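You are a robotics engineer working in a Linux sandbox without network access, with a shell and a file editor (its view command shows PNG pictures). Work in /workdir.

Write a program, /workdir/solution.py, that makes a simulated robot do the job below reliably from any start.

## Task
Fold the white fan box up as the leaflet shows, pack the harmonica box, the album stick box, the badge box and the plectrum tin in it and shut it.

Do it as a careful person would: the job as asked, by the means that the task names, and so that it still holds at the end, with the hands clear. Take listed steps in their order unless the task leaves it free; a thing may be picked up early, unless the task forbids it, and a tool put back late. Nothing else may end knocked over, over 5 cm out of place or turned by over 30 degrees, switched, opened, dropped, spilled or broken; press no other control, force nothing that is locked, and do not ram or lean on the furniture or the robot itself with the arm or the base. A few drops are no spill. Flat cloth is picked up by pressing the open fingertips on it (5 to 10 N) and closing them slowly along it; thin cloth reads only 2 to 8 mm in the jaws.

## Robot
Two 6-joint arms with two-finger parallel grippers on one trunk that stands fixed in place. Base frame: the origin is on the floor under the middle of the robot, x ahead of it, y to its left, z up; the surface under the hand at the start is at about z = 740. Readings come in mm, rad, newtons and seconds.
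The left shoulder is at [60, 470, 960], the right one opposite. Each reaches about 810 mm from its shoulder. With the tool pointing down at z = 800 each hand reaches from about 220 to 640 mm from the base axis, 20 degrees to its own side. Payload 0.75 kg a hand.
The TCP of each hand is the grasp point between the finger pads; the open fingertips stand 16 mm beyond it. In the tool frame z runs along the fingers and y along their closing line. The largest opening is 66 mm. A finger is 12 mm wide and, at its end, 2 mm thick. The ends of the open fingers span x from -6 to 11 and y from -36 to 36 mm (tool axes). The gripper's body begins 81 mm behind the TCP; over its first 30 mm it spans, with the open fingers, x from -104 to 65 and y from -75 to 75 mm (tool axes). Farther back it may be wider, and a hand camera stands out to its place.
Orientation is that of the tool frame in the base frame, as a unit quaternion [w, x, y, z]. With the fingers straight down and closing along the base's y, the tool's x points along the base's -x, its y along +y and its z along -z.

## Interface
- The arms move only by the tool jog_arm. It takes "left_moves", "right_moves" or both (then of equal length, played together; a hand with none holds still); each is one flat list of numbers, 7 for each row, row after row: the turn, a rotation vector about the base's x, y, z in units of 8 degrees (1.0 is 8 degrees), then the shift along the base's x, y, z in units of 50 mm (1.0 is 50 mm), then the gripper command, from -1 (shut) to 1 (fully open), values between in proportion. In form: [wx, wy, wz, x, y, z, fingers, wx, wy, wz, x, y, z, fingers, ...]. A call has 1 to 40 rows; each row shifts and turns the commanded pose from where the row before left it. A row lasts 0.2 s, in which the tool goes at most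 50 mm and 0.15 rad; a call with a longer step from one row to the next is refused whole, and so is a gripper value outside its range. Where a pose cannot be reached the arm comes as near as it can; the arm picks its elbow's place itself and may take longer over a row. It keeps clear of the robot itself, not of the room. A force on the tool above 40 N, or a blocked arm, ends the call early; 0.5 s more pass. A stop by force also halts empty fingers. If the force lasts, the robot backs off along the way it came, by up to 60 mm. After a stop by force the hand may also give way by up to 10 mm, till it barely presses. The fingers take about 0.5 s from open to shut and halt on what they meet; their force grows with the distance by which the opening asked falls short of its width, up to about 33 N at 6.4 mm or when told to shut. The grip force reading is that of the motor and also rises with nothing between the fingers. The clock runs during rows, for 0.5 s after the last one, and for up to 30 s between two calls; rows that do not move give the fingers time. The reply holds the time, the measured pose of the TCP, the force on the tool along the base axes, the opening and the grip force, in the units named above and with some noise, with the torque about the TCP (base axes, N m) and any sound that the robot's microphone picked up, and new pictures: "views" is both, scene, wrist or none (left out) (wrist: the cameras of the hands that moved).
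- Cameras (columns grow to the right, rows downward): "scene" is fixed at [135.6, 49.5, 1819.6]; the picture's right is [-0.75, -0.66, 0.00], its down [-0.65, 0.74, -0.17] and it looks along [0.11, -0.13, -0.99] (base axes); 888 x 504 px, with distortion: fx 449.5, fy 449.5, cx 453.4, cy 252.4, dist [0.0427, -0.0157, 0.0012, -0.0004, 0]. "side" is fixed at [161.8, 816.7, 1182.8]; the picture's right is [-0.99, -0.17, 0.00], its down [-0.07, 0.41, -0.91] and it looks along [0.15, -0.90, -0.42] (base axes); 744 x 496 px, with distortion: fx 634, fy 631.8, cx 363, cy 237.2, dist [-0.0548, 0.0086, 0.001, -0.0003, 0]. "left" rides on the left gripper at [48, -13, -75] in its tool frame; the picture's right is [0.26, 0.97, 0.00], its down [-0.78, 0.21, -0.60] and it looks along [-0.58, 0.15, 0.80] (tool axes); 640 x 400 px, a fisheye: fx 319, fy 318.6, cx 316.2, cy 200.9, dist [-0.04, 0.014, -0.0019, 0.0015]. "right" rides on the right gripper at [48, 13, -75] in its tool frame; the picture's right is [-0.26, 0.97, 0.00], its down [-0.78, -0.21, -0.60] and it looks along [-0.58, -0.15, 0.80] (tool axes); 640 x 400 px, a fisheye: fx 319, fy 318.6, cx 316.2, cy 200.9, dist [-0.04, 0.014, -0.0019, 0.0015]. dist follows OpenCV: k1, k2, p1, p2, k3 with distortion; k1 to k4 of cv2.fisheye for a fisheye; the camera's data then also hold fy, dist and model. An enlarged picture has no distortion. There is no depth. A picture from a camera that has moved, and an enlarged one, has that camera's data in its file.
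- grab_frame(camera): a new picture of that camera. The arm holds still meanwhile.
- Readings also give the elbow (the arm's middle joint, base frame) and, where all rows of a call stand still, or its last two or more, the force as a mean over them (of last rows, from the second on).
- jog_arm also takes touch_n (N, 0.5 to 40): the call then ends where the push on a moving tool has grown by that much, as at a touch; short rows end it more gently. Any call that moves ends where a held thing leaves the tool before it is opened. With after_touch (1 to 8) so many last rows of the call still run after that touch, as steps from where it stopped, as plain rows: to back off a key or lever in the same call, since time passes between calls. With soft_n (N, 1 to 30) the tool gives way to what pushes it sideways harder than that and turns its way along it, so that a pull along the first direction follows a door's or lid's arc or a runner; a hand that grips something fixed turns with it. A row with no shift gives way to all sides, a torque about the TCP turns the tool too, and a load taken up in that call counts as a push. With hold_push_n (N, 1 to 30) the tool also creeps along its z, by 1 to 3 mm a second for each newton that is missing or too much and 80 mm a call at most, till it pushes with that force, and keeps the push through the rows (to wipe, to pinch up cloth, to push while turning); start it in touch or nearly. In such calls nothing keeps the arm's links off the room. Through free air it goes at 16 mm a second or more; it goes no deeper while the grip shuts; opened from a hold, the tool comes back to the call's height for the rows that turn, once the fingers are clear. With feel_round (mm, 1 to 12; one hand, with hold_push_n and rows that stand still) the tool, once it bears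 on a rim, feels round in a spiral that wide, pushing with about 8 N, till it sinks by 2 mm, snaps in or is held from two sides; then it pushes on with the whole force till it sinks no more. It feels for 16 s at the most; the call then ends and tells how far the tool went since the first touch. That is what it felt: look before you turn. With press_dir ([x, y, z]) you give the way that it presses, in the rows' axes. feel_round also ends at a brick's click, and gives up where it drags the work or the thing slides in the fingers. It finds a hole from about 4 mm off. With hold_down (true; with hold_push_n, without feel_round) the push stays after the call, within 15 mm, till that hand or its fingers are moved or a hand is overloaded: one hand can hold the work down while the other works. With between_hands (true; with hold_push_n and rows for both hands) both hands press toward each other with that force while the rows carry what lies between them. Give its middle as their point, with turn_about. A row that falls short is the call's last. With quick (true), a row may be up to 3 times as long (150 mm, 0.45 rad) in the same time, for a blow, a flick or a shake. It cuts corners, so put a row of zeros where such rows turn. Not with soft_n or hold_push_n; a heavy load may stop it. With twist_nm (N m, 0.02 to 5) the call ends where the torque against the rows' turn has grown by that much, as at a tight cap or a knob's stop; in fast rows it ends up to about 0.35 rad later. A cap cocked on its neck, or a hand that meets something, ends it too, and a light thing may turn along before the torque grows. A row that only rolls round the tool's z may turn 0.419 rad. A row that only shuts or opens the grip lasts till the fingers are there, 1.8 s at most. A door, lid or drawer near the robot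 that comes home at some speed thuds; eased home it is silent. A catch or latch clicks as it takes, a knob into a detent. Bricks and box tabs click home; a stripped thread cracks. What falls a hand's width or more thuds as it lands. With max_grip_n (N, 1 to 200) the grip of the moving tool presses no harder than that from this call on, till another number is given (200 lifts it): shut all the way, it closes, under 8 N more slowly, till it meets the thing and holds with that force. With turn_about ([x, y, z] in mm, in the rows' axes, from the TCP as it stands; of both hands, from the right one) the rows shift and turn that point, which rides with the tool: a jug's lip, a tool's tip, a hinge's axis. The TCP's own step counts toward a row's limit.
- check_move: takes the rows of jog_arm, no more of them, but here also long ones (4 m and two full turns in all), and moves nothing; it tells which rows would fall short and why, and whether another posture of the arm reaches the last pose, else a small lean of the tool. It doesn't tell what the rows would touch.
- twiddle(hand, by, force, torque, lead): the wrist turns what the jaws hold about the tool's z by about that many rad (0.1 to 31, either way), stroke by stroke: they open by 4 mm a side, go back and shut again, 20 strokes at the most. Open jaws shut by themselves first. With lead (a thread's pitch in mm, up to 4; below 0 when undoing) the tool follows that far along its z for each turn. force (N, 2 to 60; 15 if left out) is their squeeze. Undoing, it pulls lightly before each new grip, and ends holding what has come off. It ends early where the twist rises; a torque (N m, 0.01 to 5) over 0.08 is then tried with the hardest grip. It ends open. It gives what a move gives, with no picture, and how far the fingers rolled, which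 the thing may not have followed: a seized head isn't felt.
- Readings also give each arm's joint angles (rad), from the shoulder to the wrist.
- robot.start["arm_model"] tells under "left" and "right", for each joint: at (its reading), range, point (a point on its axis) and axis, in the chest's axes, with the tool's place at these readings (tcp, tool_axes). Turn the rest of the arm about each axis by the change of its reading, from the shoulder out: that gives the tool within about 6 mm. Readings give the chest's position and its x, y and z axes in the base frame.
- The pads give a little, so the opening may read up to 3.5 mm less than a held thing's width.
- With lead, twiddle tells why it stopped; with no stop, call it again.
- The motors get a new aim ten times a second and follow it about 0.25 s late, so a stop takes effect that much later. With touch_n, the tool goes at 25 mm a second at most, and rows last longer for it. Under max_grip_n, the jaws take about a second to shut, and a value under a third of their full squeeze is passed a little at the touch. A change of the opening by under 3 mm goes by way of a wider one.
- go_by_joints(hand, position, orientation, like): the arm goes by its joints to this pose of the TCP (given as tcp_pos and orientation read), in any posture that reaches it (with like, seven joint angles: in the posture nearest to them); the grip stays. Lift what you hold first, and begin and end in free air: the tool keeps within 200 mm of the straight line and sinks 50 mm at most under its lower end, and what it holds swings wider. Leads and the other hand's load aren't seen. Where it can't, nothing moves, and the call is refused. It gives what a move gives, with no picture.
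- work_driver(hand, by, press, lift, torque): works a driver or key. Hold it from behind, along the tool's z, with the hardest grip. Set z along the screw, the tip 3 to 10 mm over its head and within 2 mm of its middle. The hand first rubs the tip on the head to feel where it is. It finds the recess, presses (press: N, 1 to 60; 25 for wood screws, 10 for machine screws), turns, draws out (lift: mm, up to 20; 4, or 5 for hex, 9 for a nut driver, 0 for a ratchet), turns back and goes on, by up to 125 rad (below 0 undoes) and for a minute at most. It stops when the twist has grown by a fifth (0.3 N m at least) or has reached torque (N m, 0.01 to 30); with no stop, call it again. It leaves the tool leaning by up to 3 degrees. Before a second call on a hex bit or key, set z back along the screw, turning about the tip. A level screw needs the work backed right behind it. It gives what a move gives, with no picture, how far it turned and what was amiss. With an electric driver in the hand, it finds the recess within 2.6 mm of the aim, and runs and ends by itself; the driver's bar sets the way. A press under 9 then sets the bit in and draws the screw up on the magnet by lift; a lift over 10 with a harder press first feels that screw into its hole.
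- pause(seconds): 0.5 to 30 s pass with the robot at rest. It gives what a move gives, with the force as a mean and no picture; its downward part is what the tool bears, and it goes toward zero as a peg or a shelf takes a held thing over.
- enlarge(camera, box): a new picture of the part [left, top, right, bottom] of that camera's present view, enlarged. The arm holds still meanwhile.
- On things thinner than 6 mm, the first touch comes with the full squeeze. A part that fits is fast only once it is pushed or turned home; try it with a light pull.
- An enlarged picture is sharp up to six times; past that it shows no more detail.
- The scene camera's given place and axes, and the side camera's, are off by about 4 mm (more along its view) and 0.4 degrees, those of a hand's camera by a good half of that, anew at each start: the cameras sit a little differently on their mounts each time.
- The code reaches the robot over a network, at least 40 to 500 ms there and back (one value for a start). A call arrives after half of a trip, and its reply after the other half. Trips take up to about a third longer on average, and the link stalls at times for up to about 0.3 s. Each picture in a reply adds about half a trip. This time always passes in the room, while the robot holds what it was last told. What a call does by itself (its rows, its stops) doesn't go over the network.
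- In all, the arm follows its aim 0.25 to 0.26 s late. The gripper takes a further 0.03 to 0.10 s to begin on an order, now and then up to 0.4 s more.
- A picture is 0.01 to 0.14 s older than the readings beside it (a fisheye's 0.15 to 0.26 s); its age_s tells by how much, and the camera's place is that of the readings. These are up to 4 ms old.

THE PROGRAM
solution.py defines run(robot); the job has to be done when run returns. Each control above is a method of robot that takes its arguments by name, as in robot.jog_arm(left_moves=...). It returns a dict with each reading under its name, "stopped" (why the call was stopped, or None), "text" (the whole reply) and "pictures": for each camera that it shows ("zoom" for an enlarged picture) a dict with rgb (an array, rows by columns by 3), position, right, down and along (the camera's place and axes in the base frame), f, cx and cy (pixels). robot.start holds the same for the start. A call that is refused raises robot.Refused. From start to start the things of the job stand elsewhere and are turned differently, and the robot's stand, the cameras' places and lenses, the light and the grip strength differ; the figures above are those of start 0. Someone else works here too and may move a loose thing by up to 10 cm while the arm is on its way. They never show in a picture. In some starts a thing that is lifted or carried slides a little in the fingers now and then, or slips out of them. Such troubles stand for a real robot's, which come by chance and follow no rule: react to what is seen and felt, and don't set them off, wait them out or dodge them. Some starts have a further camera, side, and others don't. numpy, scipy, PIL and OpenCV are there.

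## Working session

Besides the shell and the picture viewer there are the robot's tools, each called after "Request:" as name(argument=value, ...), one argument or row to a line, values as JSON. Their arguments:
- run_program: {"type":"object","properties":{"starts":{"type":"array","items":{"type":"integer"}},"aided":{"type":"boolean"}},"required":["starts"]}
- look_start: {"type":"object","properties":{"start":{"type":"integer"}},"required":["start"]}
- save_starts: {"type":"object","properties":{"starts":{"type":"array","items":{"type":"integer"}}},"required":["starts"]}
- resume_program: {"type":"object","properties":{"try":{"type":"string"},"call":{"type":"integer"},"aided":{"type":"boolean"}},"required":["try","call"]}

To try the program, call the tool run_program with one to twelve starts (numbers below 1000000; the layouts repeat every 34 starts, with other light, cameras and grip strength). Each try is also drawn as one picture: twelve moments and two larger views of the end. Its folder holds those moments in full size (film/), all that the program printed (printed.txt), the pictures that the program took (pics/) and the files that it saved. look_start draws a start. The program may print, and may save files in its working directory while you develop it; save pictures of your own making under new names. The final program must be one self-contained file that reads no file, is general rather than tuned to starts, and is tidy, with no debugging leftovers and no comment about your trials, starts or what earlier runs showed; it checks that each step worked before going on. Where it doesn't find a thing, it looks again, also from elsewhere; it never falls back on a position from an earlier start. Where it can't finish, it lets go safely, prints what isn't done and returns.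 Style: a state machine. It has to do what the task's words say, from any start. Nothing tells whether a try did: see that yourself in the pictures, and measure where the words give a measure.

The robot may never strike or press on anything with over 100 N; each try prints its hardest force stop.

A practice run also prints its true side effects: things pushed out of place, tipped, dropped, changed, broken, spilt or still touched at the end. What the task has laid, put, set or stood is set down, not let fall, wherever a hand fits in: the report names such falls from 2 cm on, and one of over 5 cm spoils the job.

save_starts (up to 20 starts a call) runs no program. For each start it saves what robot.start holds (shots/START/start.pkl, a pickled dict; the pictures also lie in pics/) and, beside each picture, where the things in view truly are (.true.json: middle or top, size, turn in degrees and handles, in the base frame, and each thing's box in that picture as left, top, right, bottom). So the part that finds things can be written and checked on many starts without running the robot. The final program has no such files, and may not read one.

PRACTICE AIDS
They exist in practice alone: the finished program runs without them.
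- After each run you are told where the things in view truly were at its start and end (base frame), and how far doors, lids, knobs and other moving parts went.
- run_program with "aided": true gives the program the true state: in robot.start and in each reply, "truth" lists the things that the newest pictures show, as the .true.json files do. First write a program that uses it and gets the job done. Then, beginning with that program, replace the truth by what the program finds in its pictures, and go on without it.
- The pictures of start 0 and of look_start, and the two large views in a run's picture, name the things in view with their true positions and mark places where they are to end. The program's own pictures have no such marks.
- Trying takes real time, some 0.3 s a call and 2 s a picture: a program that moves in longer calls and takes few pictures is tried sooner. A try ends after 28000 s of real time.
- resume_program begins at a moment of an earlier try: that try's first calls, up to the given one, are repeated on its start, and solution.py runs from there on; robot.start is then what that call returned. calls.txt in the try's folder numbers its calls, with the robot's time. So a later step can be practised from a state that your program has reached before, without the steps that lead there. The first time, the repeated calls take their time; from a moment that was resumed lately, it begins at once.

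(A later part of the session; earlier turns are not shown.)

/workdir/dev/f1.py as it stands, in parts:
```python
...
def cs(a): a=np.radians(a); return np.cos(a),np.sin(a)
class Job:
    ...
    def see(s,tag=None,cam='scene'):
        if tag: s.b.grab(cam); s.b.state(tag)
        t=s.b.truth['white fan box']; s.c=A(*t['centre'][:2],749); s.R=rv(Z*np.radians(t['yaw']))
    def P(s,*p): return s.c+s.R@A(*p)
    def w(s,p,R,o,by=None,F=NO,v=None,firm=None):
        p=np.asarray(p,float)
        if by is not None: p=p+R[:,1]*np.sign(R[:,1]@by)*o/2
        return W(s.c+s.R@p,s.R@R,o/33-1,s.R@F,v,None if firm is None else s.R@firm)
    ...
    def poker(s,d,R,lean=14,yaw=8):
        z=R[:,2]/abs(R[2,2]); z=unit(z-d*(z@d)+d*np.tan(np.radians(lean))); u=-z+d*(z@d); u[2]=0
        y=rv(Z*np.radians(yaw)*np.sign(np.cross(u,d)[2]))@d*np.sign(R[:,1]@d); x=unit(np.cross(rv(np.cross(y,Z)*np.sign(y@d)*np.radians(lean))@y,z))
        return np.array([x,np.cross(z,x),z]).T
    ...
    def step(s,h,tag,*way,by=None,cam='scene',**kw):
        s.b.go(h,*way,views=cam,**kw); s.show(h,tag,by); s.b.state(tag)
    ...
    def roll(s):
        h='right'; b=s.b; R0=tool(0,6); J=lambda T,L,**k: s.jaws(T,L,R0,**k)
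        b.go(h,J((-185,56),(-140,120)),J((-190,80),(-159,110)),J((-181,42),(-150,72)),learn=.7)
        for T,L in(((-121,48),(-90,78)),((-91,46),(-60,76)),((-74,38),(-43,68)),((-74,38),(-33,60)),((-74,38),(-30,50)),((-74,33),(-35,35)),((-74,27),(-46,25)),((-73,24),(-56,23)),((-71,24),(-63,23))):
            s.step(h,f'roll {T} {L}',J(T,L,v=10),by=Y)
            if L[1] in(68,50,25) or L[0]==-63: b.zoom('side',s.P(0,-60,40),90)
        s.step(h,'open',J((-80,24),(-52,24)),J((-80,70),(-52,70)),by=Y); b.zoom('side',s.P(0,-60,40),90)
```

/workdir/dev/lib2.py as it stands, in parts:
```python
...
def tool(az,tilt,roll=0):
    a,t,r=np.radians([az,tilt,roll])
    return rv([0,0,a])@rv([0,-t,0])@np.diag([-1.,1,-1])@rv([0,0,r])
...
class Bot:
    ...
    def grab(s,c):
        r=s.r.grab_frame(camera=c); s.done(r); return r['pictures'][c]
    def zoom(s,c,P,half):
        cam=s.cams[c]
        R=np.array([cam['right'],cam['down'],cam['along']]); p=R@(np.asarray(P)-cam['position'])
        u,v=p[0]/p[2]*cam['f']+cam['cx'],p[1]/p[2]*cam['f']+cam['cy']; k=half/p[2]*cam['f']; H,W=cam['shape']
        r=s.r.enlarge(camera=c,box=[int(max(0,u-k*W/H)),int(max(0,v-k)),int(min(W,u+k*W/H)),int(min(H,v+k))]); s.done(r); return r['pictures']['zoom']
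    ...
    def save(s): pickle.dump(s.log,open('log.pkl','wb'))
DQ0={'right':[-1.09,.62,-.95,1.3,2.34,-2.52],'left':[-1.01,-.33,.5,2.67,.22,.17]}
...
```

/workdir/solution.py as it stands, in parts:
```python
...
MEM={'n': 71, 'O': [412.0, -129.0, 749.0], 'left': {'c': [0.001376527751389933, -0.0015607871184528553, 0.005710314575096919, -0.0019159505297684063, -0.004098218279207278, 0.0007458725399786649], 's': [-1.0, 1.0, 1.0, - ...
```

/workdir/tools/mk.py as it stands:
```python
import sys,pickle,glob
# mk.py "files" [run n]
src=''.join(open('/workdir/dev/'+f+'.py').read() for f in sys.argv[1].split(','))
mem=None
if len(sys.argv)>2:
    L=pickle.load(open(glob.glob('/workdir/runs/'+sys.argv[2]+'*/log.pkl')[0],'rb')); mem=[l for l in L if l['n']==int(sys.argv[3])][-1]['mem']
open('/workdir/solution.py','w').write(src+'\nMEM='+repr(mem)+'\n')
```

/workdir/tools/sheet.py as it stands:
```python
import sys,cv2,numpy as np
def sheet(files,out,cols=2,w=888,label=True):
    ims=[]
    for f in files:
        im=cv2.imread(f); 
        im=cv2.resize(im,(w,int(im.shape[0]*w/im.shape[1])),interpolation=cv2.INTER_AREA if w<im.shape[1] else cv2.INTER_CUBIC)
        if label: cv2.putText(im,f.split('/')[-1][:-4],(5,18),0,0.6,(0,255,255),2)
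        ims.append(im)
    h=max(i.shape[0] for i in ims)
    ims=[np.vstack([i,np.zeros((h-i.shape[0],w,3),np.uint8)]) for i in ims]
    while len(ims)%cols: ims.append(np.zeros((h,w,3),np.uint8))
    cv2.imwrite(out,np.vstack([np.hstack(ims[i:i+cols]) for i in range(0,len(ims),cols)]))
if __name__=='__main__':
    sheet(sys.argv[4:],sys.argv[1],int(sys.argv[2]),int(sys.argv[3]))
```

Request:
resume_program(
  try="034_start0",
  call=71,
  aided=true,
)

```text
start 0: the program ran to its end; ended at 188 s after 47 calls; force stops 0; side effects: fan box is still touched; picture: runs/040_start0/film.png
truly, at the start (base frame, mm): white fan box middle [412.0, -129.0, 750.0], turned 0.0 degrees; harmonica box middle [359.0, 318.0, 760.0], turned 108.0 degrees; white fan box inside top [412.0, -127.0, 752.0], turned 0.0 degrees; album stick box middle [311.0, -363.0, 758.0], turned -176.0 degrees; badge box middle [394.0, -443.0, 758.0], turned -158.0 degrees; plectrum tin middle [282.0, 212.0, 758.0], turned -55.0 degrees; white fan box left lid wing middle [308.0, 64.0, 750.0], turned to 0.0 degrees (shut 90.0, open 0.0); white fan box lid middle [412.0, 61.0, 750.0], turned to 0.0 degrees (shut 90.0, open 0.0); white fan box left back ear middle [298.0, -32.0, 750.0], turned to 0.0 degrees (shut 90.0, open 0.0); white fan box back wall middle [412.0, -31.0, 750.0], turned to -0.0 degrees (shut 90.0, open 0.0); packing project board middle [397.0, -70.0, 744.0], turned -90.0 degrees; white fan box lid flap middle [412.0, 148.0, 750.0], turned to 0.0 degrees (shut 90.0, open 0.0); white fan box left side middle [297.0, -129.0, 750.0], turned to 0.0 degrees (shut 90.0, open 0.0); white fan box right lid wing middle [516.0, 64.0, 750.0], turned to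 0.0 degrees (shut 90.0, open 0.0); white fan box right back ear middle [526.0, -32.0, 750.0], turned to 0.0 degrees (shut 90.0, open 0.0); white fan box right side middle [527.0, -129.0, 750.0], turned to 0.0 degrees (shut 90.0, open 0.0)
truly, at the end (base frame, mm): white fan box middle [405.0, -113.0, 750.0], turned 0.0 degrees; harmonica box middle [359.0, 318.0, 760.0], turned 108.0 degrees; white fan box inside top [405.0, -112.0, 752.0], turned 0.0 degrees; album stick box middle [311.0, -363.0, 758.0], turned -176.0 degrees; badge box middle [394.0, -443.0, 758.0], turned -158.0 degrees; plectrum tin middle [282.0, 212.0, 758.0], turned -55.0 degrees; packing project board middle [397.0, -70.0, 744.0], turned -90.0 degrees; white fan box back wall middle [405.0, -16.0, 750.0], turned to 0.2 degrees (shut 90.0, open 0.0); white fan box right back ear middle [478.0, -32.0, 782.0], turned to 61.5 degrees (shut 90.0, open 0.0); white fan box right front ear middle [473.0, -182.0, 784.0], turned to 90.7 degrees (shut 90.0, open 0.0); white fan box left front ear middle [333.0, -181.0, 785.0], turned to 89.8 degrees (shut 90.0, open 0.0); white fan box left back ear middle [329.0, -29.0, 783.0], turned to 56.7 degrees (shut 90.0, open 0.0); white fan box front wall middle [404.0, -211.0, 750.0], turned to -0.0 degrees (shut 90.0, open 0.0); white fan box wall top middle [404.0, -239.0, 753.0], turned to 38.3 degrees (shut 90.0, open 0.0); white fan box inner wall middle [404.0, -261.0, 770.0], turned to -1.4 degrees (shut 90.0, open 0.0); white fan box right side middle [501.0, -114.0, 775.0], turned to 72.8 degrees (shut 90.0, open 0.0)
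truly, parts that move: white fan box left lid wing turns from 90 (shut) to 0 (open) degrees: 0 at the start, 0 to 0 on the way, 0 at the end; white fan box lid turns from 90 (shut) to 0 (open) degrees: 0 at the start, -0.1 to 0 on the way, -0.1 at the end; white fan box left back ear turns from 90 (shut) to 0 (open) degrees: 0 at the start, 0 to 56.7 on the way, 56.7 at the end; white fan box back wall turns from 90 (shut) to 0 (open) degrees: -0 at the start, -0 to 0.2 on the way, 0.2 at the end; white fan box lid flap turns from 90 (shut) to 0 (open) degrees: 0 at the start, 0 to 0 on the way, 0 at the end; white fan box left side turns from 90 (shut) to 0 (open) degrees: 0 at the start, 0 to 83.8 on the way, 67.8 at the end; white fan box right lid wing turns from 90 (shut) to 0 (open) degrees: 0 at the start, 0 to 0 on the way, 0 at the end; white fan box right back ear turns from 90 (shut) to 0 (open) degrees: 0 at the start, 0 to 61.5 on the way, 61.5 at the end
: 56, 'rs': 72, 'ls': 67, 'iw': -1, 'wt': 38, 'lfe': 89, 'rfe': 90}
[103] roll (-121, 48) (-90, 78) r [   2.6 -120.7   48.6] err [2.7 0.1 0.5] F [-1.5 -2.1  1.5] w 42.7 t 172.5
[103] roll (-121, 48) (-90, 78) box [-7. 16.  1.] 0.0 0 {'rbe': 61, 'lbe': 56, 'rs': 72, 'ls': 67, 'iw': -1, 'wt': 38, 'lfe': 89, 'rfe': 90}
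[104] roll (-91, 46) (-60, 76) r [  3.6 -89.5  47.7] err [3.7 1.2 1.7] F [-1.3 -0.7  1.1] w 42.7 t 174.3
[104] roll (-91, 46) (-60, 76) box [-7. 16.  1.] 0.0 0 {'rbe': 61, 'lbe': 56, 'rs': 72, 'ls': 67, 'iw': -1, 'wt': 38, 'lfe': 89, 'rfe': 90}
[105] roll (-74, 38) (-43, 68) r [  1.6 -73.6  39.2] err [1.7 0.1 1.2] F [-1.3 -0.7  1.5] w 42.7 t 175.5
[105] roll (-74, 38) (-43, 68) box [-7. 16.  1.] 0.0 0 {'rbe': 61, 'lbe': 56, 'rs': 72, 'ls': 67, 'iw': -1, 'wt': 38, 'lfe': 89, 'rfe': 90}
[107] roll (-74, 38) (-33, 60) r [  2.2 -73.7  38.5] err [2.3 0.5 0.5] F [ 0.5  0.1 -1.6] w 46.8 t 177.7
[107] roll (-74, 38) (-33, 60) box [-7. 16.  1.] 0.0 0 {'rbe': 61, 'lbe': 56, 'rs': 72, 'ls': 67, 'iw': -1, 'wt': 38, 'lfe': 89, 'rfe': 90}
[108] roll (-74, 38) (-30, 50) r [  0.2 -73.8  37.6] err [ 0.3  0.2 -0.5] F [-2.2 -2.2  0.1] w 45.6 t 179.4
[108] roll (-74, 38) (-30, 50) box [-7. 16.  1.] 0.0 0 {'rbe': 61, 'lbe': 56, 'rs': 72, 'ls': 67, 'iw': -1, 'wt': 38, 'lfe': 89, 'rfe': 90}
[110] roll (-74, 33) (-35, 35) r [ -0.2 -73.5  32.4] err [-0.1  0.6 -0.6] F [-1.6 -2.2  0.9] w 39.4 t 180.8
[110] roll (-74, 33) (-35, 35) box [-7. 16.  1.] 0.0 0 {'rbe': 61, 'lbe': 56, 'rs': 72, 'ls': 67, 'iw': -1, 'wt': 38, 'lfe': 89, 'rfe': 90}
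[111] roll (-74, 27) (-46, 25) r [  0.9 -74.3  26.7] err [ 1.  -0.3 -0.3] F [-2.  -2.   0.4] w 28.1 t 182.0
[111] roll (-74, 27) (-46, 25) box [-7. 16.  1.] 0.0 0 {'rbe': 61, 'lbe': 56, 'rs': 72, 'ls': 67, 'iw': -1, 'wt': 38, 'lfe': 89, 'rfe': 90}
[113] roll (-73, 24) (-56, 23) r [ -0.5 -74.3  22.5] err [-0.4 -1.  -1.6] F [ 2.4  2.3 -1. ] w 17.5 t 183.9
[113] roll (-73, 24) (-56, 23) box [-7. 16.  1.] 0.0 0 {'rbe': 61, 'lbe': 56, 'rs': 72, 'ls': 67, 'iw': -1, 'wt': 38, 'lfe': 89, 'rfe': 90}
[114] roll (-71, 24) (-63, 23) r [  1.4 -72.4  23.5] err [ 1.4 -1.1 -0.5] F [-1.3 -2.8  0.4] w 8.7 t 185.4
[114] roll (-71, 24) (-63, 23) box [-7. 16.  1.] 0.0 0 {'rbe': 61, 'lbe': 56, 'rs': 72, 'ls': 67, 'iw': -1, 'wt': 38, 'lfe': 89, 'rfe': 90}
[116] open r [  0.5 -80.8  68.3] err [ 0.5 -1.  -1.8] F [-0.5 -0.1 -2.3] w 27.6 t 187.2
[116] open box [-7. 16.  1.] 0.0 0 {'rbe': 61, 'lbe': 56, 'rs': 72, 'ls': 67, 'iw': -1, 'wt': 38, 'lfe': 89, 'rfe': 90}
```

```bash
cd /workdir; head -44 runs/040_start0/printed.txt; python3 tools/sheet.py /tmp/s.png 2 800 runs/040_start0/pics/*zoom.png
```

```text
[74] ear in r [ 91.2 -39.9  18.5] err [-0.8 -2.2 -2.1] F [-4.4 -2.6  1.3] w 31.7 t 120.8
[74] ear in box [-7. 15.  1.] -1.0 0 {'rbe': 61, 'lbe': 56, 'rs': 66, 'ls': 66, 'lfe': 64, 'rfe': 151}
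[75] pinched r [ 90.6 -38.7  18.4] err [-0.5 -4.  -2.2] F [-5.8 -4.9  3.8] w 9.2 t 122.1
[75] pinched box [-6. 16.  1.] -1.0 0 {'rbe': 61, 'lbe': 56, 'rs': 79, 'ls': 66, 'lfe': 64, 'rfe': 172}
[76] let go r [ 90.7 -96.8  81.4] err [-2.3  0.9 -2.2] F [-0.5 -0.5 -1.9] w 65.9 t 125.1
[76] let go box [-6. 16.  1.] -1.0 0 {'rbe': 61, 'lbe': 56, 'rs': 72, 'ls': 66, 'lfe': 64, 'rfe': 90}
[78] ear in r [-90.3 -38.6  20.3] err [ 1.7 -0.9 -0.3] F [-1.4 -2.5  0.5] w 32.3 t 130.5
[78] ear in box [-6. 16.  1.] -1.0 0 {'rbe': 61, 'lbe': 56, 'rs': 72, 'ls': 69, 'lfe': 147, 'rfe': 90}
[79] pinched r [-90.4 -36.4  19.7] err [ 0.6 -1.7 -0.9] F [-1.8 -3.   1.7] w 7.8 t 131.8
[79] pinched box [-6. 16.  1.] -1.0 0 {'rbe': 61, 'lbe': 56, 'rs': 72, 'ls': 83, 'lfe': 172, 'rfe': 90}
[80] let go r [-93.  -96.5  83.1] err [-0.   1.1 -0.5] F [-1.3 -0.3 -1.6] w 65.7 t 134.8
[80] let go box [-7. 16.  1.] -1.0 0 {'rbe': 61, 'lbe': 56, 'rs': 72, 'ls': 67, 'lfe': 89, 'rfe': 90}
[81] side view box [-7. 16.  1.] -1.0 0 {'rbe': 61, 'lbe': 56, 'rs': 72, 'ls': 67, 'lfe': 89, 'rfe': 90}
[84] edge r [   5.7 -179.1    1.4] err [ 0.1 -1.   0.6] F [-0.8 -8.8 -0.1] w 65.9 t 142.4
[85] primed r [   4.2 -185.4    4.6] err [-1.6 -1.3 -1.9] F [ 2.4  1.2 -1. ] w 65.9 t 144.1
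[85] primed box [-7. 16.  1.] 0.0 0 {'rbe': 61, 'lbe': 56, 'rs': 72, 'ls': 67, 'lfe': 89, 'rfe': 90}
[87] edge r [   5.3 -178.9    0.9] err [-0.3 -0.7  0.2] F [-2.3 -9.3  0.9] w 66.2 t 147.0
[88] end up r [   5.5 -174.9   27.4] err [ 0.1 -3.3 -1.8] F [-0.7 -8.2 -0.4] w 66.2 t 149.1
[88] end up box [-7. 16.  1.] 0.0 0 {'rbe': 61, 'lbe': 56, 'rs': 72, 'ls': 67, 'iw': 8, 'wt': 8, 'fw': 6, 'lfe': 89, 'rfe': 90}
[89] bend r [   6.  -165.    44.1] err [ 1.  -6.9 -0.9] F [-3.5 -9.3  2.8] w 66.2 t 150.5
[89] bend box [-7. 16.  1.] 0.0 0 {'rbe': 61, 'lbe': 56, 'rs': 72, 'ls': 67, 'iw': 14, 'wt': 19, 'fw': 9, 'lfe': 89, 'rfe': 90}
[90] bend r [   6.4 -138.8   57.3] err [1.2 1.3 1.5] F [-1.2 -5.4  2.2] w 66.2 t 151.9
[90] bend box [-7. 16.  1.] 0.0 0 {'rbe': 61, 'lbe': 56, 'rs': 72, 'ls': 67, 'iw': 14, 'wt': 50, 'fw': 10, 'lfe': 89, 'rfe': 90}
[91] bend r [   6.3 -116.6   60.5] err [1.  1.5 0.6] F [-0.5 -4.7 -0.2] w 66.2 t 153.4
[91] bend box [-7. 16.  1.] 0.0 0 {'rbe': 61, 'lbe': 56, 'rs': 72, 'ls': 67, 'iw': 12, 'wt': 74, 'fw': 13, 'lfe': 89, 'rfe': 90}
[92] bend r [  4.5 -95.   56.8] err [-0.9  3.2  0.9] F [-1.8 -4.7  0.3] w 66.2 t 154.9
[92] bend box [-7. 16.  1.] 0.0 0 {'rbe': 61, 'lbe': 56, 'rs': 72, 'ls': 67, 'iw': 10, 'wt': 102, 'fw': 11, 'lfe': 89, 'rfe': 90}
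[93] bend r [  0.7 -78.   51. ] err [-4.9 10.   1.4] F [-1.8 -1.9  0.8] w 65.7 t 156.1
[93] bend box [-7. 16.  1.] 0.0 0 {'rbe': 61, 'lbe': 56, 'rs': 72, 'ls': 67, 'wt': 51, 'lfe': 89, 'rfe': 90}
[95] back r [   5.4 -145.6   41.1] err [ 0.1 -0.7 -0.9] F [ 1.1  1.6 -1.8] w 65.7 t 159.0
[95] back box [-7. 16.  1.] 0.0 0 {'rbe': 61, 'lbe': 56, 'rs': 72, 'ls': 67, 'wt': 51, 'lfe': 89, 'rfe': 90}
[96] front r [   4.2 -114.8   43.1] err [-1.2  5.   1.4] F [-2.1 -2.   0. ] w 65.7 t 160.6
[96] front box [-7. 16.  1.] 0.0 0 {'rbe': 61, 'lbe': 56, 'rs': 72, 'ls': 67, 'wt': 51, 'lfe': 89, 'rfe': 90}
[97] front r [  3.6 -89.3  43.2] err [-1.8  5.5  1.4] F [-1.9 -1.2  0.3] w 65.7 t 162.2
[97] front box [-7. 16.  1.] 0.0 0 {'rbe': 61, 'lbe': 56, 'rs': 72, 'ls': 67, 'wt': 51, 'lfe': 89, 'rfe': 90}
[98] front r [  3.3 -69.4  41.1] err [-2.   5.5  1.1] F [-2.  -1.6  0.7] w 65.7 t 163.6
[98] front box [-7. 16.  1.] 0.0 0 {'rbe': 61, 'lbe': 56, 'rs': 72, 'ls': 67, 'wt': 51, 'lfe': 89, 'rfe': 90}
[100] free r [   4.9 -184.7   44.5] err [-0.3  0.1 -1.4] F [ 1.2  0.5 -1. ] w 65.7 t 167.1
[100] free box [-7. 16.  1.] 0.0 0 {'rbe': 61, 'lbe': 56, 'rs': 72, 'ls': 67, 'iw': -1, 'wt': 38, 'lfe': 89, 'rfe': 90}
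[101] before roll box [-7. 16.  1.] 0.0 0 {'rbe': 61, 'lbe': 56, 'rs': 72, 'ls': 67, 'iw': -1, 'wt': 38, 'lfe': 89, 'rfe': 90}
[103] roll (-121, 48) (-90, 78) r [   2.6 -120.7   48.6] err [2.7 0.1 0.5] F [-1.5 -2.1  1.5] w 42.7 t 172.5
[103] roll (-121, 48) (-90, 78) box [-7. 16.  1.] 0.0 0 {'rbe': 61, 'lbe': 56, 'rs': 72, 'ls': 67, 'iw': -1, 'wt': 38, 'lfe': 89, 'rfe': 90}
[104] roll (-91, 46) (-60, 76) r [  3.6 -89.5  47.7] err [3.7 1.2 1.7] F [-1.3 -0.7  1.1] w 42.7 t 174.3
[104] roll (-91, 46) (-60, 76) box [-7. 16.  1.] 0.0 0 {'rbe': 61, 'lbe': 56, 'rs': 72, 'ls': 67, 'iw': -1, 'wt': 38, 'lfe': 89, 'rfe': 90}
```

View /tmp/s.png

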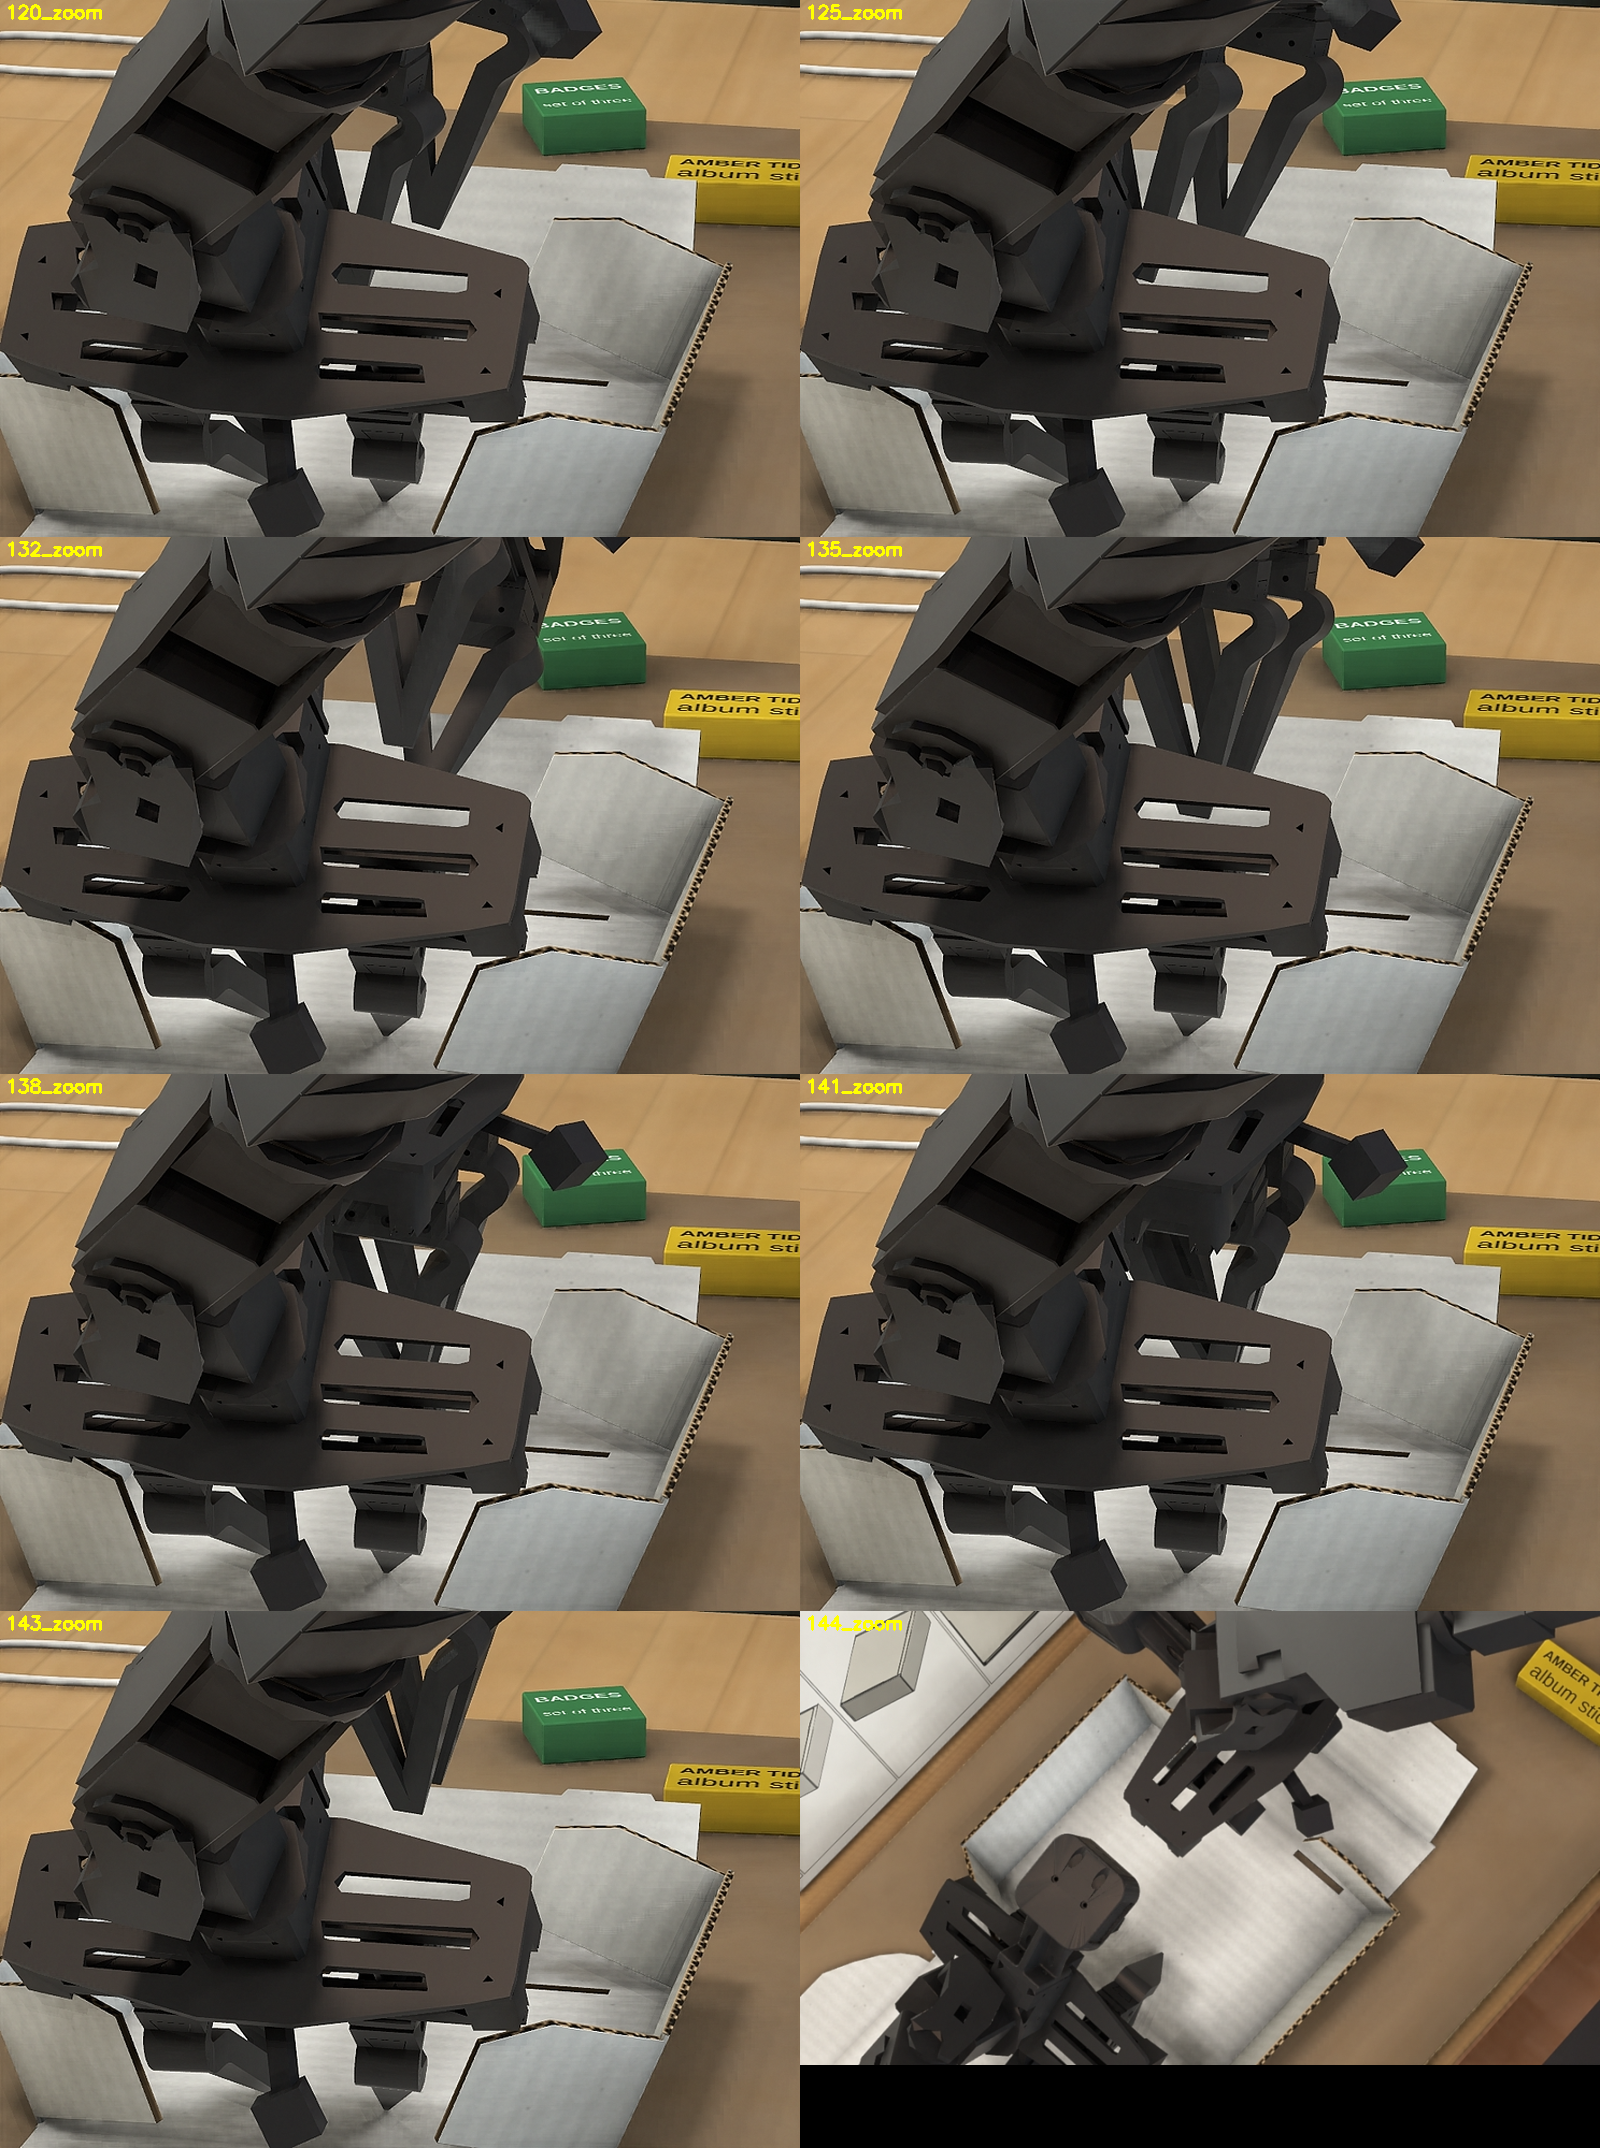

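```bash
cd /workdir
cat > dev/e19.py <<'E'
def run(robot):
    b=Bot(robot,DQ0,MEM); b.grab('scene'); j=s=Job(b); h='right'; d=Y; x=4
    at=lambda y,z,f=3,l=14,u=0,v=8: s.w((x,y,z),s.poker(d,tool(0,10),l),66,d,f*d+u*Z,v)
    s.step(h,'back',at(-120,56,0,2),at(-145,48,0,8),at(-165,36,0,14),at(-160,22,0),by=d)
    for y,z in((-135,22),(-115,24),(-95,33),(-76,40)): s.step(h,'front',at(y,z),by=d)
    b.zoom('side',s.P(0,-60,40),90)
    s.step(h,'free',at(-100,35,0),at(-135,30,0),at(-165,35,0,v=30),at(-185,46,0,v=30),by=d)
    j.see('before roll')
    j.roll(); b.zoom('scene',j.P(0,-30,40),130)
    b.save()
E
python3 tools/mk.py lib2,f1,e19 040 92
```

```text
(no output)
```

Request:
resume_program(
  try="040_start0",
  call=92,
  aided=true,
)

```text
start 0: the program ran to its end; ended at 188 s after 26 calls; force stops 0; side effects: fan box is still touched; picture: runs/041_start0/film.png
truly, at the start (base frame, mm): white fan box middle [412.0, -129.0, 750.0], turned 0.0 degrees; harmonica box middle [359.0, 318.0, 760.0], turned 108.0 degrees; white fan box inside top [412.0, -127.0, 752.0], turned 0.0 degrees; album stick box middle [311.0, -363.0, 758.0], turned -176.0 degrees; badge box middle [394.0, -443.0, 758.0], turned -158.0 degrees; plectrum tin middle [282.0, 212.0, 758.0], turned -55.0 degrees; white fan box left lid wing middle [308.0, 64.0, 750.0], turned to 0.0 degrees (shut 90.0, open 0.0); white fan box lid middle [412.0, 61.0, 750.0], turned to 0.0 degrees (shut 90.0, open 0.0); white fan box left back ear middle [298.0, -32.0, 750.0], turned to 0.0 degrees (shut 90.0, open 0.0); white fan box back wall middle [412.0, -31.0, 750.0], turned to -0.0 degrees (shut 90.0, open 0.0); packing project board middle [397.0, -70.0, 744.0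], turned -90.0 degrees; white fan box lid flap middle [412.0, 148.0, 750.0], turned to 0.0 degrees (shut 90.0, open 0.0); white fan box left side middle [297.0, -129.0, 750.0], turned to 0.0 degrees (shut 90.0, open 0.0); white fan box right lid wing middle [516.0, 64.0, 750.0], turned to 0.0 degrees (shut 90.0, open 0.0); white fan box right back ear middle [526.0, -32.0, 750.0], turned to 0.0 degrees (shut 90.0, open 0.0); white fan box right side middle [527.0, -129.0, 750.0], turned to 0.0 degrees (shut 90.0, open 0.0)
truly, at the end (base frame, mm): white fan box middle [405.0, -113.0, 750.0], turned 0.0 degrees; harmonica box middle [359.0, 318.0, 760.0], turned 108.0 degrees; white fan box inside top [405.0, -111.0, 752.0], turned 0.0 degrees; album stick box middle [311.0, -363.0, 758.0], turned -176.0 degrees; badge box middle [394.0, -443.0, 758.0], turned -158.0 degrees; plectrum tin middle [282.0, 212.0, 758.0], turned -55.0 degrees; packing project board middle [397.0, -70.0, 744.0], turned -90.0 degrees; white fan box back wall middle [405.0, -16.0, 750.0], turned to 0.2 degrees (shut 90.0, open 0.0); white fan box right back ear middle [478.0, -31.0, 782.0], turned to 61.5 degrees (shut 90.0, open 0.0); white fan box left front ear middle [334.0, -181.0, 785.0], turned to 89.8 degrees (shut 90.0, open 0.0); white fan box right front ear middle [474.0, -181.0, 784.0], turned to 90.7 degrees (shut 90.0, open 0.0); white fan box left back ear middle [329.0, -29.0, 783.0], turned to 56.7 degrees (shut 90.0, open 0.0); white fan box inner wall middle [405.0, -247.0, 780.0], turned to 0.9 degrees (shut 90.0, open 0.0); white fan box front wall middle [405.0, -210.0, 750.0], turned to -0.0 degrees (shut 90.0, open 0.0); white fan box wall top middle [405.0,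 -237.0, 754.0], turned to 68.1 degrees (shut 90.0, open 0.0); white fan box right side middle [502.0, -113.0, 775.0], turned to 72.8 degrees (shut 90.0, open 0.0)
truly, parts that move: white fan box left lid wing turns from 90 (shut) to 0 (open) degrees: 0 at the start, 0 to 0 on the way, 0 at the end; white fan box lid turns from 90 (shut) to 0 (open) degrees: 0 at the start, -0.1 to 0 on the way, -0.1 at the end; white fan box left back ear turns from 90 (shut) to 0 (open) degrees: 0 at the start, 0 to 56.7 on the way, 56.7 at the end; white fan box back wall turns from 90 (shut) to 0 (open) degrees: -0 at the start, -0 to 0.2 on the way, 0.2 at the end; white fan box lid flap turns from 90 (shut) to 0 (open) degrees: 0 at the start, 0 to 0 on the way, 0 at the end; white fan box left side turns from 90 (shut) to 0 (open) degrees: 0 at the start, 0 to 83.8 on the way, 67.8 at the end; white fan box right lid wing turns from 90 (shut) to 0 (open) degrees: 0 at the start, 0 to 0 on the way, 0 at the end; white fan box right back ear turns from 90 (shut) to 0 (open) degrees: 0 at the start, 0 to 61.5 on the way, 61.5 at the end
ls': 67}
[101] before roll box [-7. 16.  1.] 0.0 0 {'iw': -1, 'rfe': 90, 'rbe': 61, 'wt': 50, 'lbe': 56, 'lfe': 89, 'rs': 72, 'ls': 67}
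[103] roll (-121, 48) (-90, 78) r [   5.5 -113.1   57.8] err [5.4 6.9 9.5] F [-2.1  0.2 10.5] w 41.2 t 173.1
[103] roll (-121, 48) (-90, 78) box [-6. 16.  1.] 0.0 0 {'iw': 3, 'rfe': 90, 'rbe': 61, 'wt': 95, 'lbe': 56, 'lfe': 89, 'rs': 72, 'ls': 67}
[104] roll (-91, 46) (-60, 76) r [  5.1 -90.5  48.9] err [5.3 0.1 2.9] F [-1.4 -1.7  2.7] w 42.6 t 174.8
[104] roll (-91, 46) (-60, 76) box [-6. 16.  1.] 0.0 0 {'iw': 5, 'rfe': 90, 'rbe': 61, 'wt': 115, 'lbe': 56, 'lfe': 89, 'rs': 72, 'ls': 67}
[105] roll (-74, 38) (-43, 68) r [  4.3 -74.1  40.4] err [ 4.4 -0.4  2.3] F [-1.6 -1.7  3.5] w 42.6 t 176.0
[105] roll (-74, 38) (-43, 68) box [-6. 16.  1.] 0.0 0 {'iw': 6, 'rfe': 90, 'rbe': 61, 'wt': 124, 'lbe': 56, 'lfe': 89, 'rs': 72, 'ls': 67}
[107] roll (-74, 38) (-33, 60) r [  2.6 -72.6  39.3] err [2.8 1.4 1.3] F [ 0.8  0.3 -2.3] w 46.5 t 178.1
[107] roll (-74, 38) (-33, 60) box [-6. 16.  1.] 0.0 0 {'rfe': 90, 'rbe': 61, 'wt': 68, 'lbe': 56, 'lfe': 89, 'rs': 72, 'ls': 67}
[108] roll (-74, 38) (-30, 50) r [ -0.7 -72.6  37.4] err [-0.6  1.4 -0.6] F [-2.2 -1.4  1.8] w 45.5 t 179.9
[108] roll (-74, 38) (-30, 50) box [-6. 16.  1.] 0.0 0 {'rfe': 90, 'rbe': 61, 'wt': 68, 'lbe': 56, 'lfe': 89, 'rs': 72, 'ls': 67}
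[110] roll (-74, 33) (-35, 35) r [ -1.2 -71.6  32. ] err [-1.2  2.5 -1. ] F [-2.5 -2.5 -0.3] w 39.2 t 181.3
[110] roll (-74, 33) (-35, 35) box [-6. 16.  1.] 0.0 0 {'rfe': 90, 'rbe': 61, 'wt': 68, 'lbe': 56, 'lfe': 89, 'rs': 72, 'ls': 67}
[111] roll (-74, 27) (-46, 25) r [ -0.5 -72.8  26. ] err [-0.4  1.2 -0.9] F [-1.3 -2.9 -0.4] w 28.2 t 182.5
[111] roll (-74, 27) (-46, 25) box [-6. 16.  1.] 0.0 0 {'rfe': 90, 'rbe': 61, 'wt': 68, 'lbe': 56, 'lfe': 89, 'rs': 72, 'ls': 67}
[113] roll (-73, 24) (-56, 23) r [ -1.2 -72.4  21.5] err [-1.2  0.9 -2.5] F [ 1.1  1.7 -1.4] w 17.6 t 184.3
[113] roll (-73, 24) (-56, 23) box [-7. 16.  1.] 0.0 0 {'rfe': 90, 'rbe': 61, 'wt': 68, 'lbe': 56, 'lfe': 89, 'rs': 72, 'ls': 67}
[114] roll (-71, 24) (-63, 23) r [ -0.4 -70.8  23. ] err [-0.4  0.3 -1. ] F [-0.7 -1.8  0.5] w 8.3 t 185.8
[114] roll (-71, 24) (-63, 23) box [-7. 16.  1.] 0.0 0 {'rfe': 90, 'rbe': 61, 'wt': 68, 'lbe': 56, 'lfe': 89, 'rs': 72, 'ls': 67}
[116] open r [ -0.4 -79.1  68.6] err [-0.4  1.  -1.4] F [ 0.   0.3 -1.5] w 28.3 t 187.7
[116] open box [-7. 16.  1.] 0.0 0 {'rfe': 90, 'rbe': 61, 'wt': 68, 'lbe': 56, 'lfe': 89, 'rs': 72, 'ls': 67}
```

```bash
cd /workdir; head -18 runs/041_start0/printed.txt; python3 tools/sheet.py /tmp/s.png 2 700 runs/041_start0/pics/*zoom.png
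```

```text
[94] back r [   5.8 -159.    23.5] err [1.9 0.7 1.7] F [-1.8 -0.7  1. ] w 65.5 t 158.4
[94] back box [-7. 16.  1.] 0.0 0 {'iw': 1, 'rfe': 90, 'fw': 1, 'rbe': 61, 'wt': 52, 'lbe': 56, 'lfe': 89, 'rs': 72}
[95] front r [   3.8 -133.7   22.6] err [-0.2  1.3  0.7] F [-2.7 -3.6  1.3] w 66.0 t 160.0
[95] front box [-7. 16.  1.] 0.0 0 {'iw': 2, 'rfe': 90, 'fw': 2, 'rbe': 61, 'wt': 66, 'lbe': 56, 'lfe': 89, 'rs': 72}
[96] front r [   4.8 -120.5   22.7] err [ 1.  -5.4 -1.5] F [-4.2 -7.1  2.3] w 66.1 t 161.4
[96] front box [-7. 16.  1.] 0.0 0 {'iw': 4, 'rfe': 90, 'fw': 2, 'rbe': 61, 'wt': 100, 'lbe': 56, 'lfe': 89, 'rs': 72}
[97] front r [  5.8 -95.6  33.3] err [ 1.9 -0.6  0.4] F [-1.4 -4.6  2. ] w 66.1 t 162.8
[97] front box [-7. 16.  1.] 0.0 0 {'iw': 7, 'rfe': 90, 'fw': 6, 'rbe': 61, 'wt': 127, 'lbe': 56, 'lfe': 89, 'rs': 72}
[98] front r [  1.4 -70.1  41.6] err [-2.8  5.7  1.8] F [-1.8 -1.9  0. ] w 65.7 t 164.2
[98] front box [-7. 16.  1.] 0.0 0 {'rfe': 90, 'rbe': 61, 'wt': 71, 'lbe': 56, 'lfe': 89, 'rs': 72}
[100] free r [   3.3 -185.    44.3] err [-0.6 -0.2 -1.5] F [ 2.6  1.4 -0.9] w 65.7 t 167.7
[100] free box [-7. 16.  1.] 0.0 0 {'iw': -1, 'rfe': 90, 'rbe': 61, 'wt': 50, 'lbe': 56, 'lfe': 89, 'rs': 72, 'ls': 67}
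[101] before roll box [-7. 16.  1.] 0.0 0 {'iw': -1, 'rfe': 90, 'rbe': 61, 'wt': 50, 'lbe': 56, 'lfe': 89, 'rs': 72, 'ls': 67}
[103] roll (-121, 48) (-90, 78) r [   5.5 -113.1   57.8] err [5.4 6.9 9.5] F [-2.1  0.2 10.5] w 41.2 t 173.1
[103] roll (-121, 48) (-90, 78) box [-6. 16.  1.] 0.0 0 {'iw': 3, 'rfe': 90, 'rbe': 61, 'wt': 95, 'lbe': 56, 'lfe': 89, 'rs': 72, 'ls': 67}
[104] roll (-91, 46) (-60, 76) r [  5.1 -90.5  48.9] err [5.3 0.1 2.9] F [-1.4 -1.7  2.7] w 42.6 t 174.8
[104] roll (-91, 46) (-60, 76) box [-6. 16.  1.] 0.0 0 {'iw': 5, 'rfe': 90, 'rbe': 61, 'wt': 115, 'lbe': 56, 'lfe': 89, 'rs': 72, 'ls': 67}
[105] roll (-74, 38) (-43, 68) r [  4.3 -74.1  40.4] err [ 4.4 -0.4  2.3] F [-1.6 -1.7  3.5] w 42.6 t 176.0
```

View /tmp/s.png

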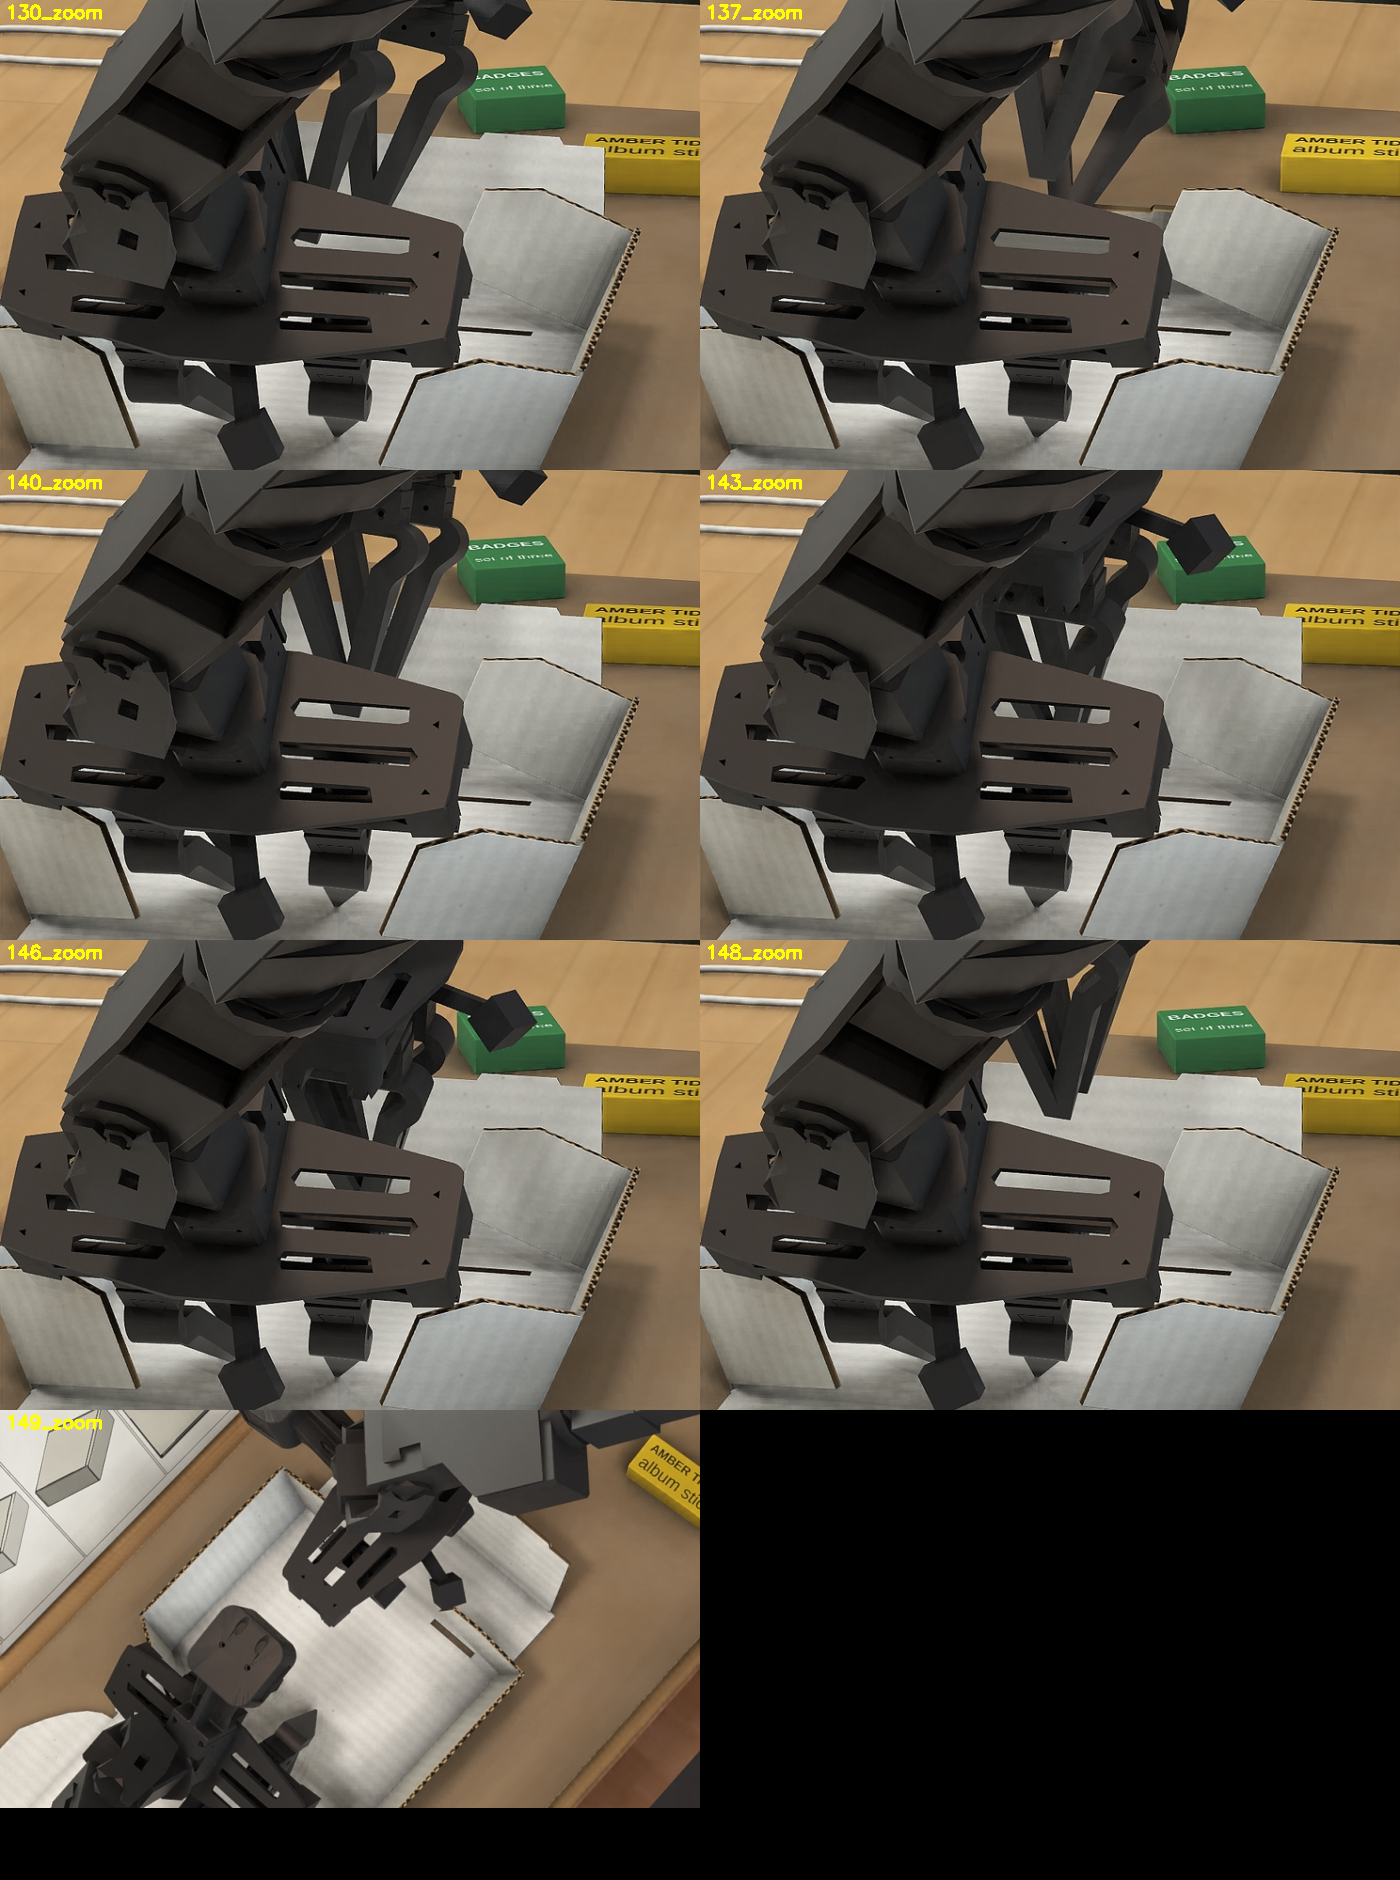

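```bash
cd /workdir
cat > dev/e19.py <<'E'
def run(robot):
    b=Bot(robot,DQ0,MEM); b.grab('scene'); j=s=Job(b); h='right'; d=Y; x=5
    at=lambda y,z,f=3,l=14,u=0,v=8: s.w((x,y,z),s.poker(d,tool(0,10),l),66,d,f*d+u*Z,v)
    s.step(h,'bend',at(-167,44,4,11,1),at(-158,54,5,6),by=d)
    for y,z,l in((-142,63,2),(-120,67,0),(-100,63,0)): s.step(h,'bend',at(y,z,4,l,-1),by=d)
    s.step(h,'back',at(-120,63,0,2,v=14),at(-150,52,0,10,v=14),at(-175,36,0,20,v=14),at(-165,20,0,24,v=14),at(-145,5,0,24,v=14),by=d)
    s.step(h,'corner',at(-138,1,0,24,-3),at(-114,1,5,24,-2,5),by=d)
    for a in(20,45,70,86):
        c,n=cs(a); s.step(h,'front',at(-71-42*c-1.5*n,1+42*n,2.5*n,24-a/9,2.5*c),by=d)
    b.zoom('side',s.P(0,-60,40),90)
    s.step(h,'free',at(-100,30,0),at(-135,25,0),at(-165,35,0,v=30),at(-185,46,0,v=30),by=d)
    j.see('before roll')
    j.roll(); b.zoom('scene',j.P(0,-30,40),130)
    b.save()
E
python3 tools/mk.py lib2,f1,e19 040 88
```

```text
(no output)
```

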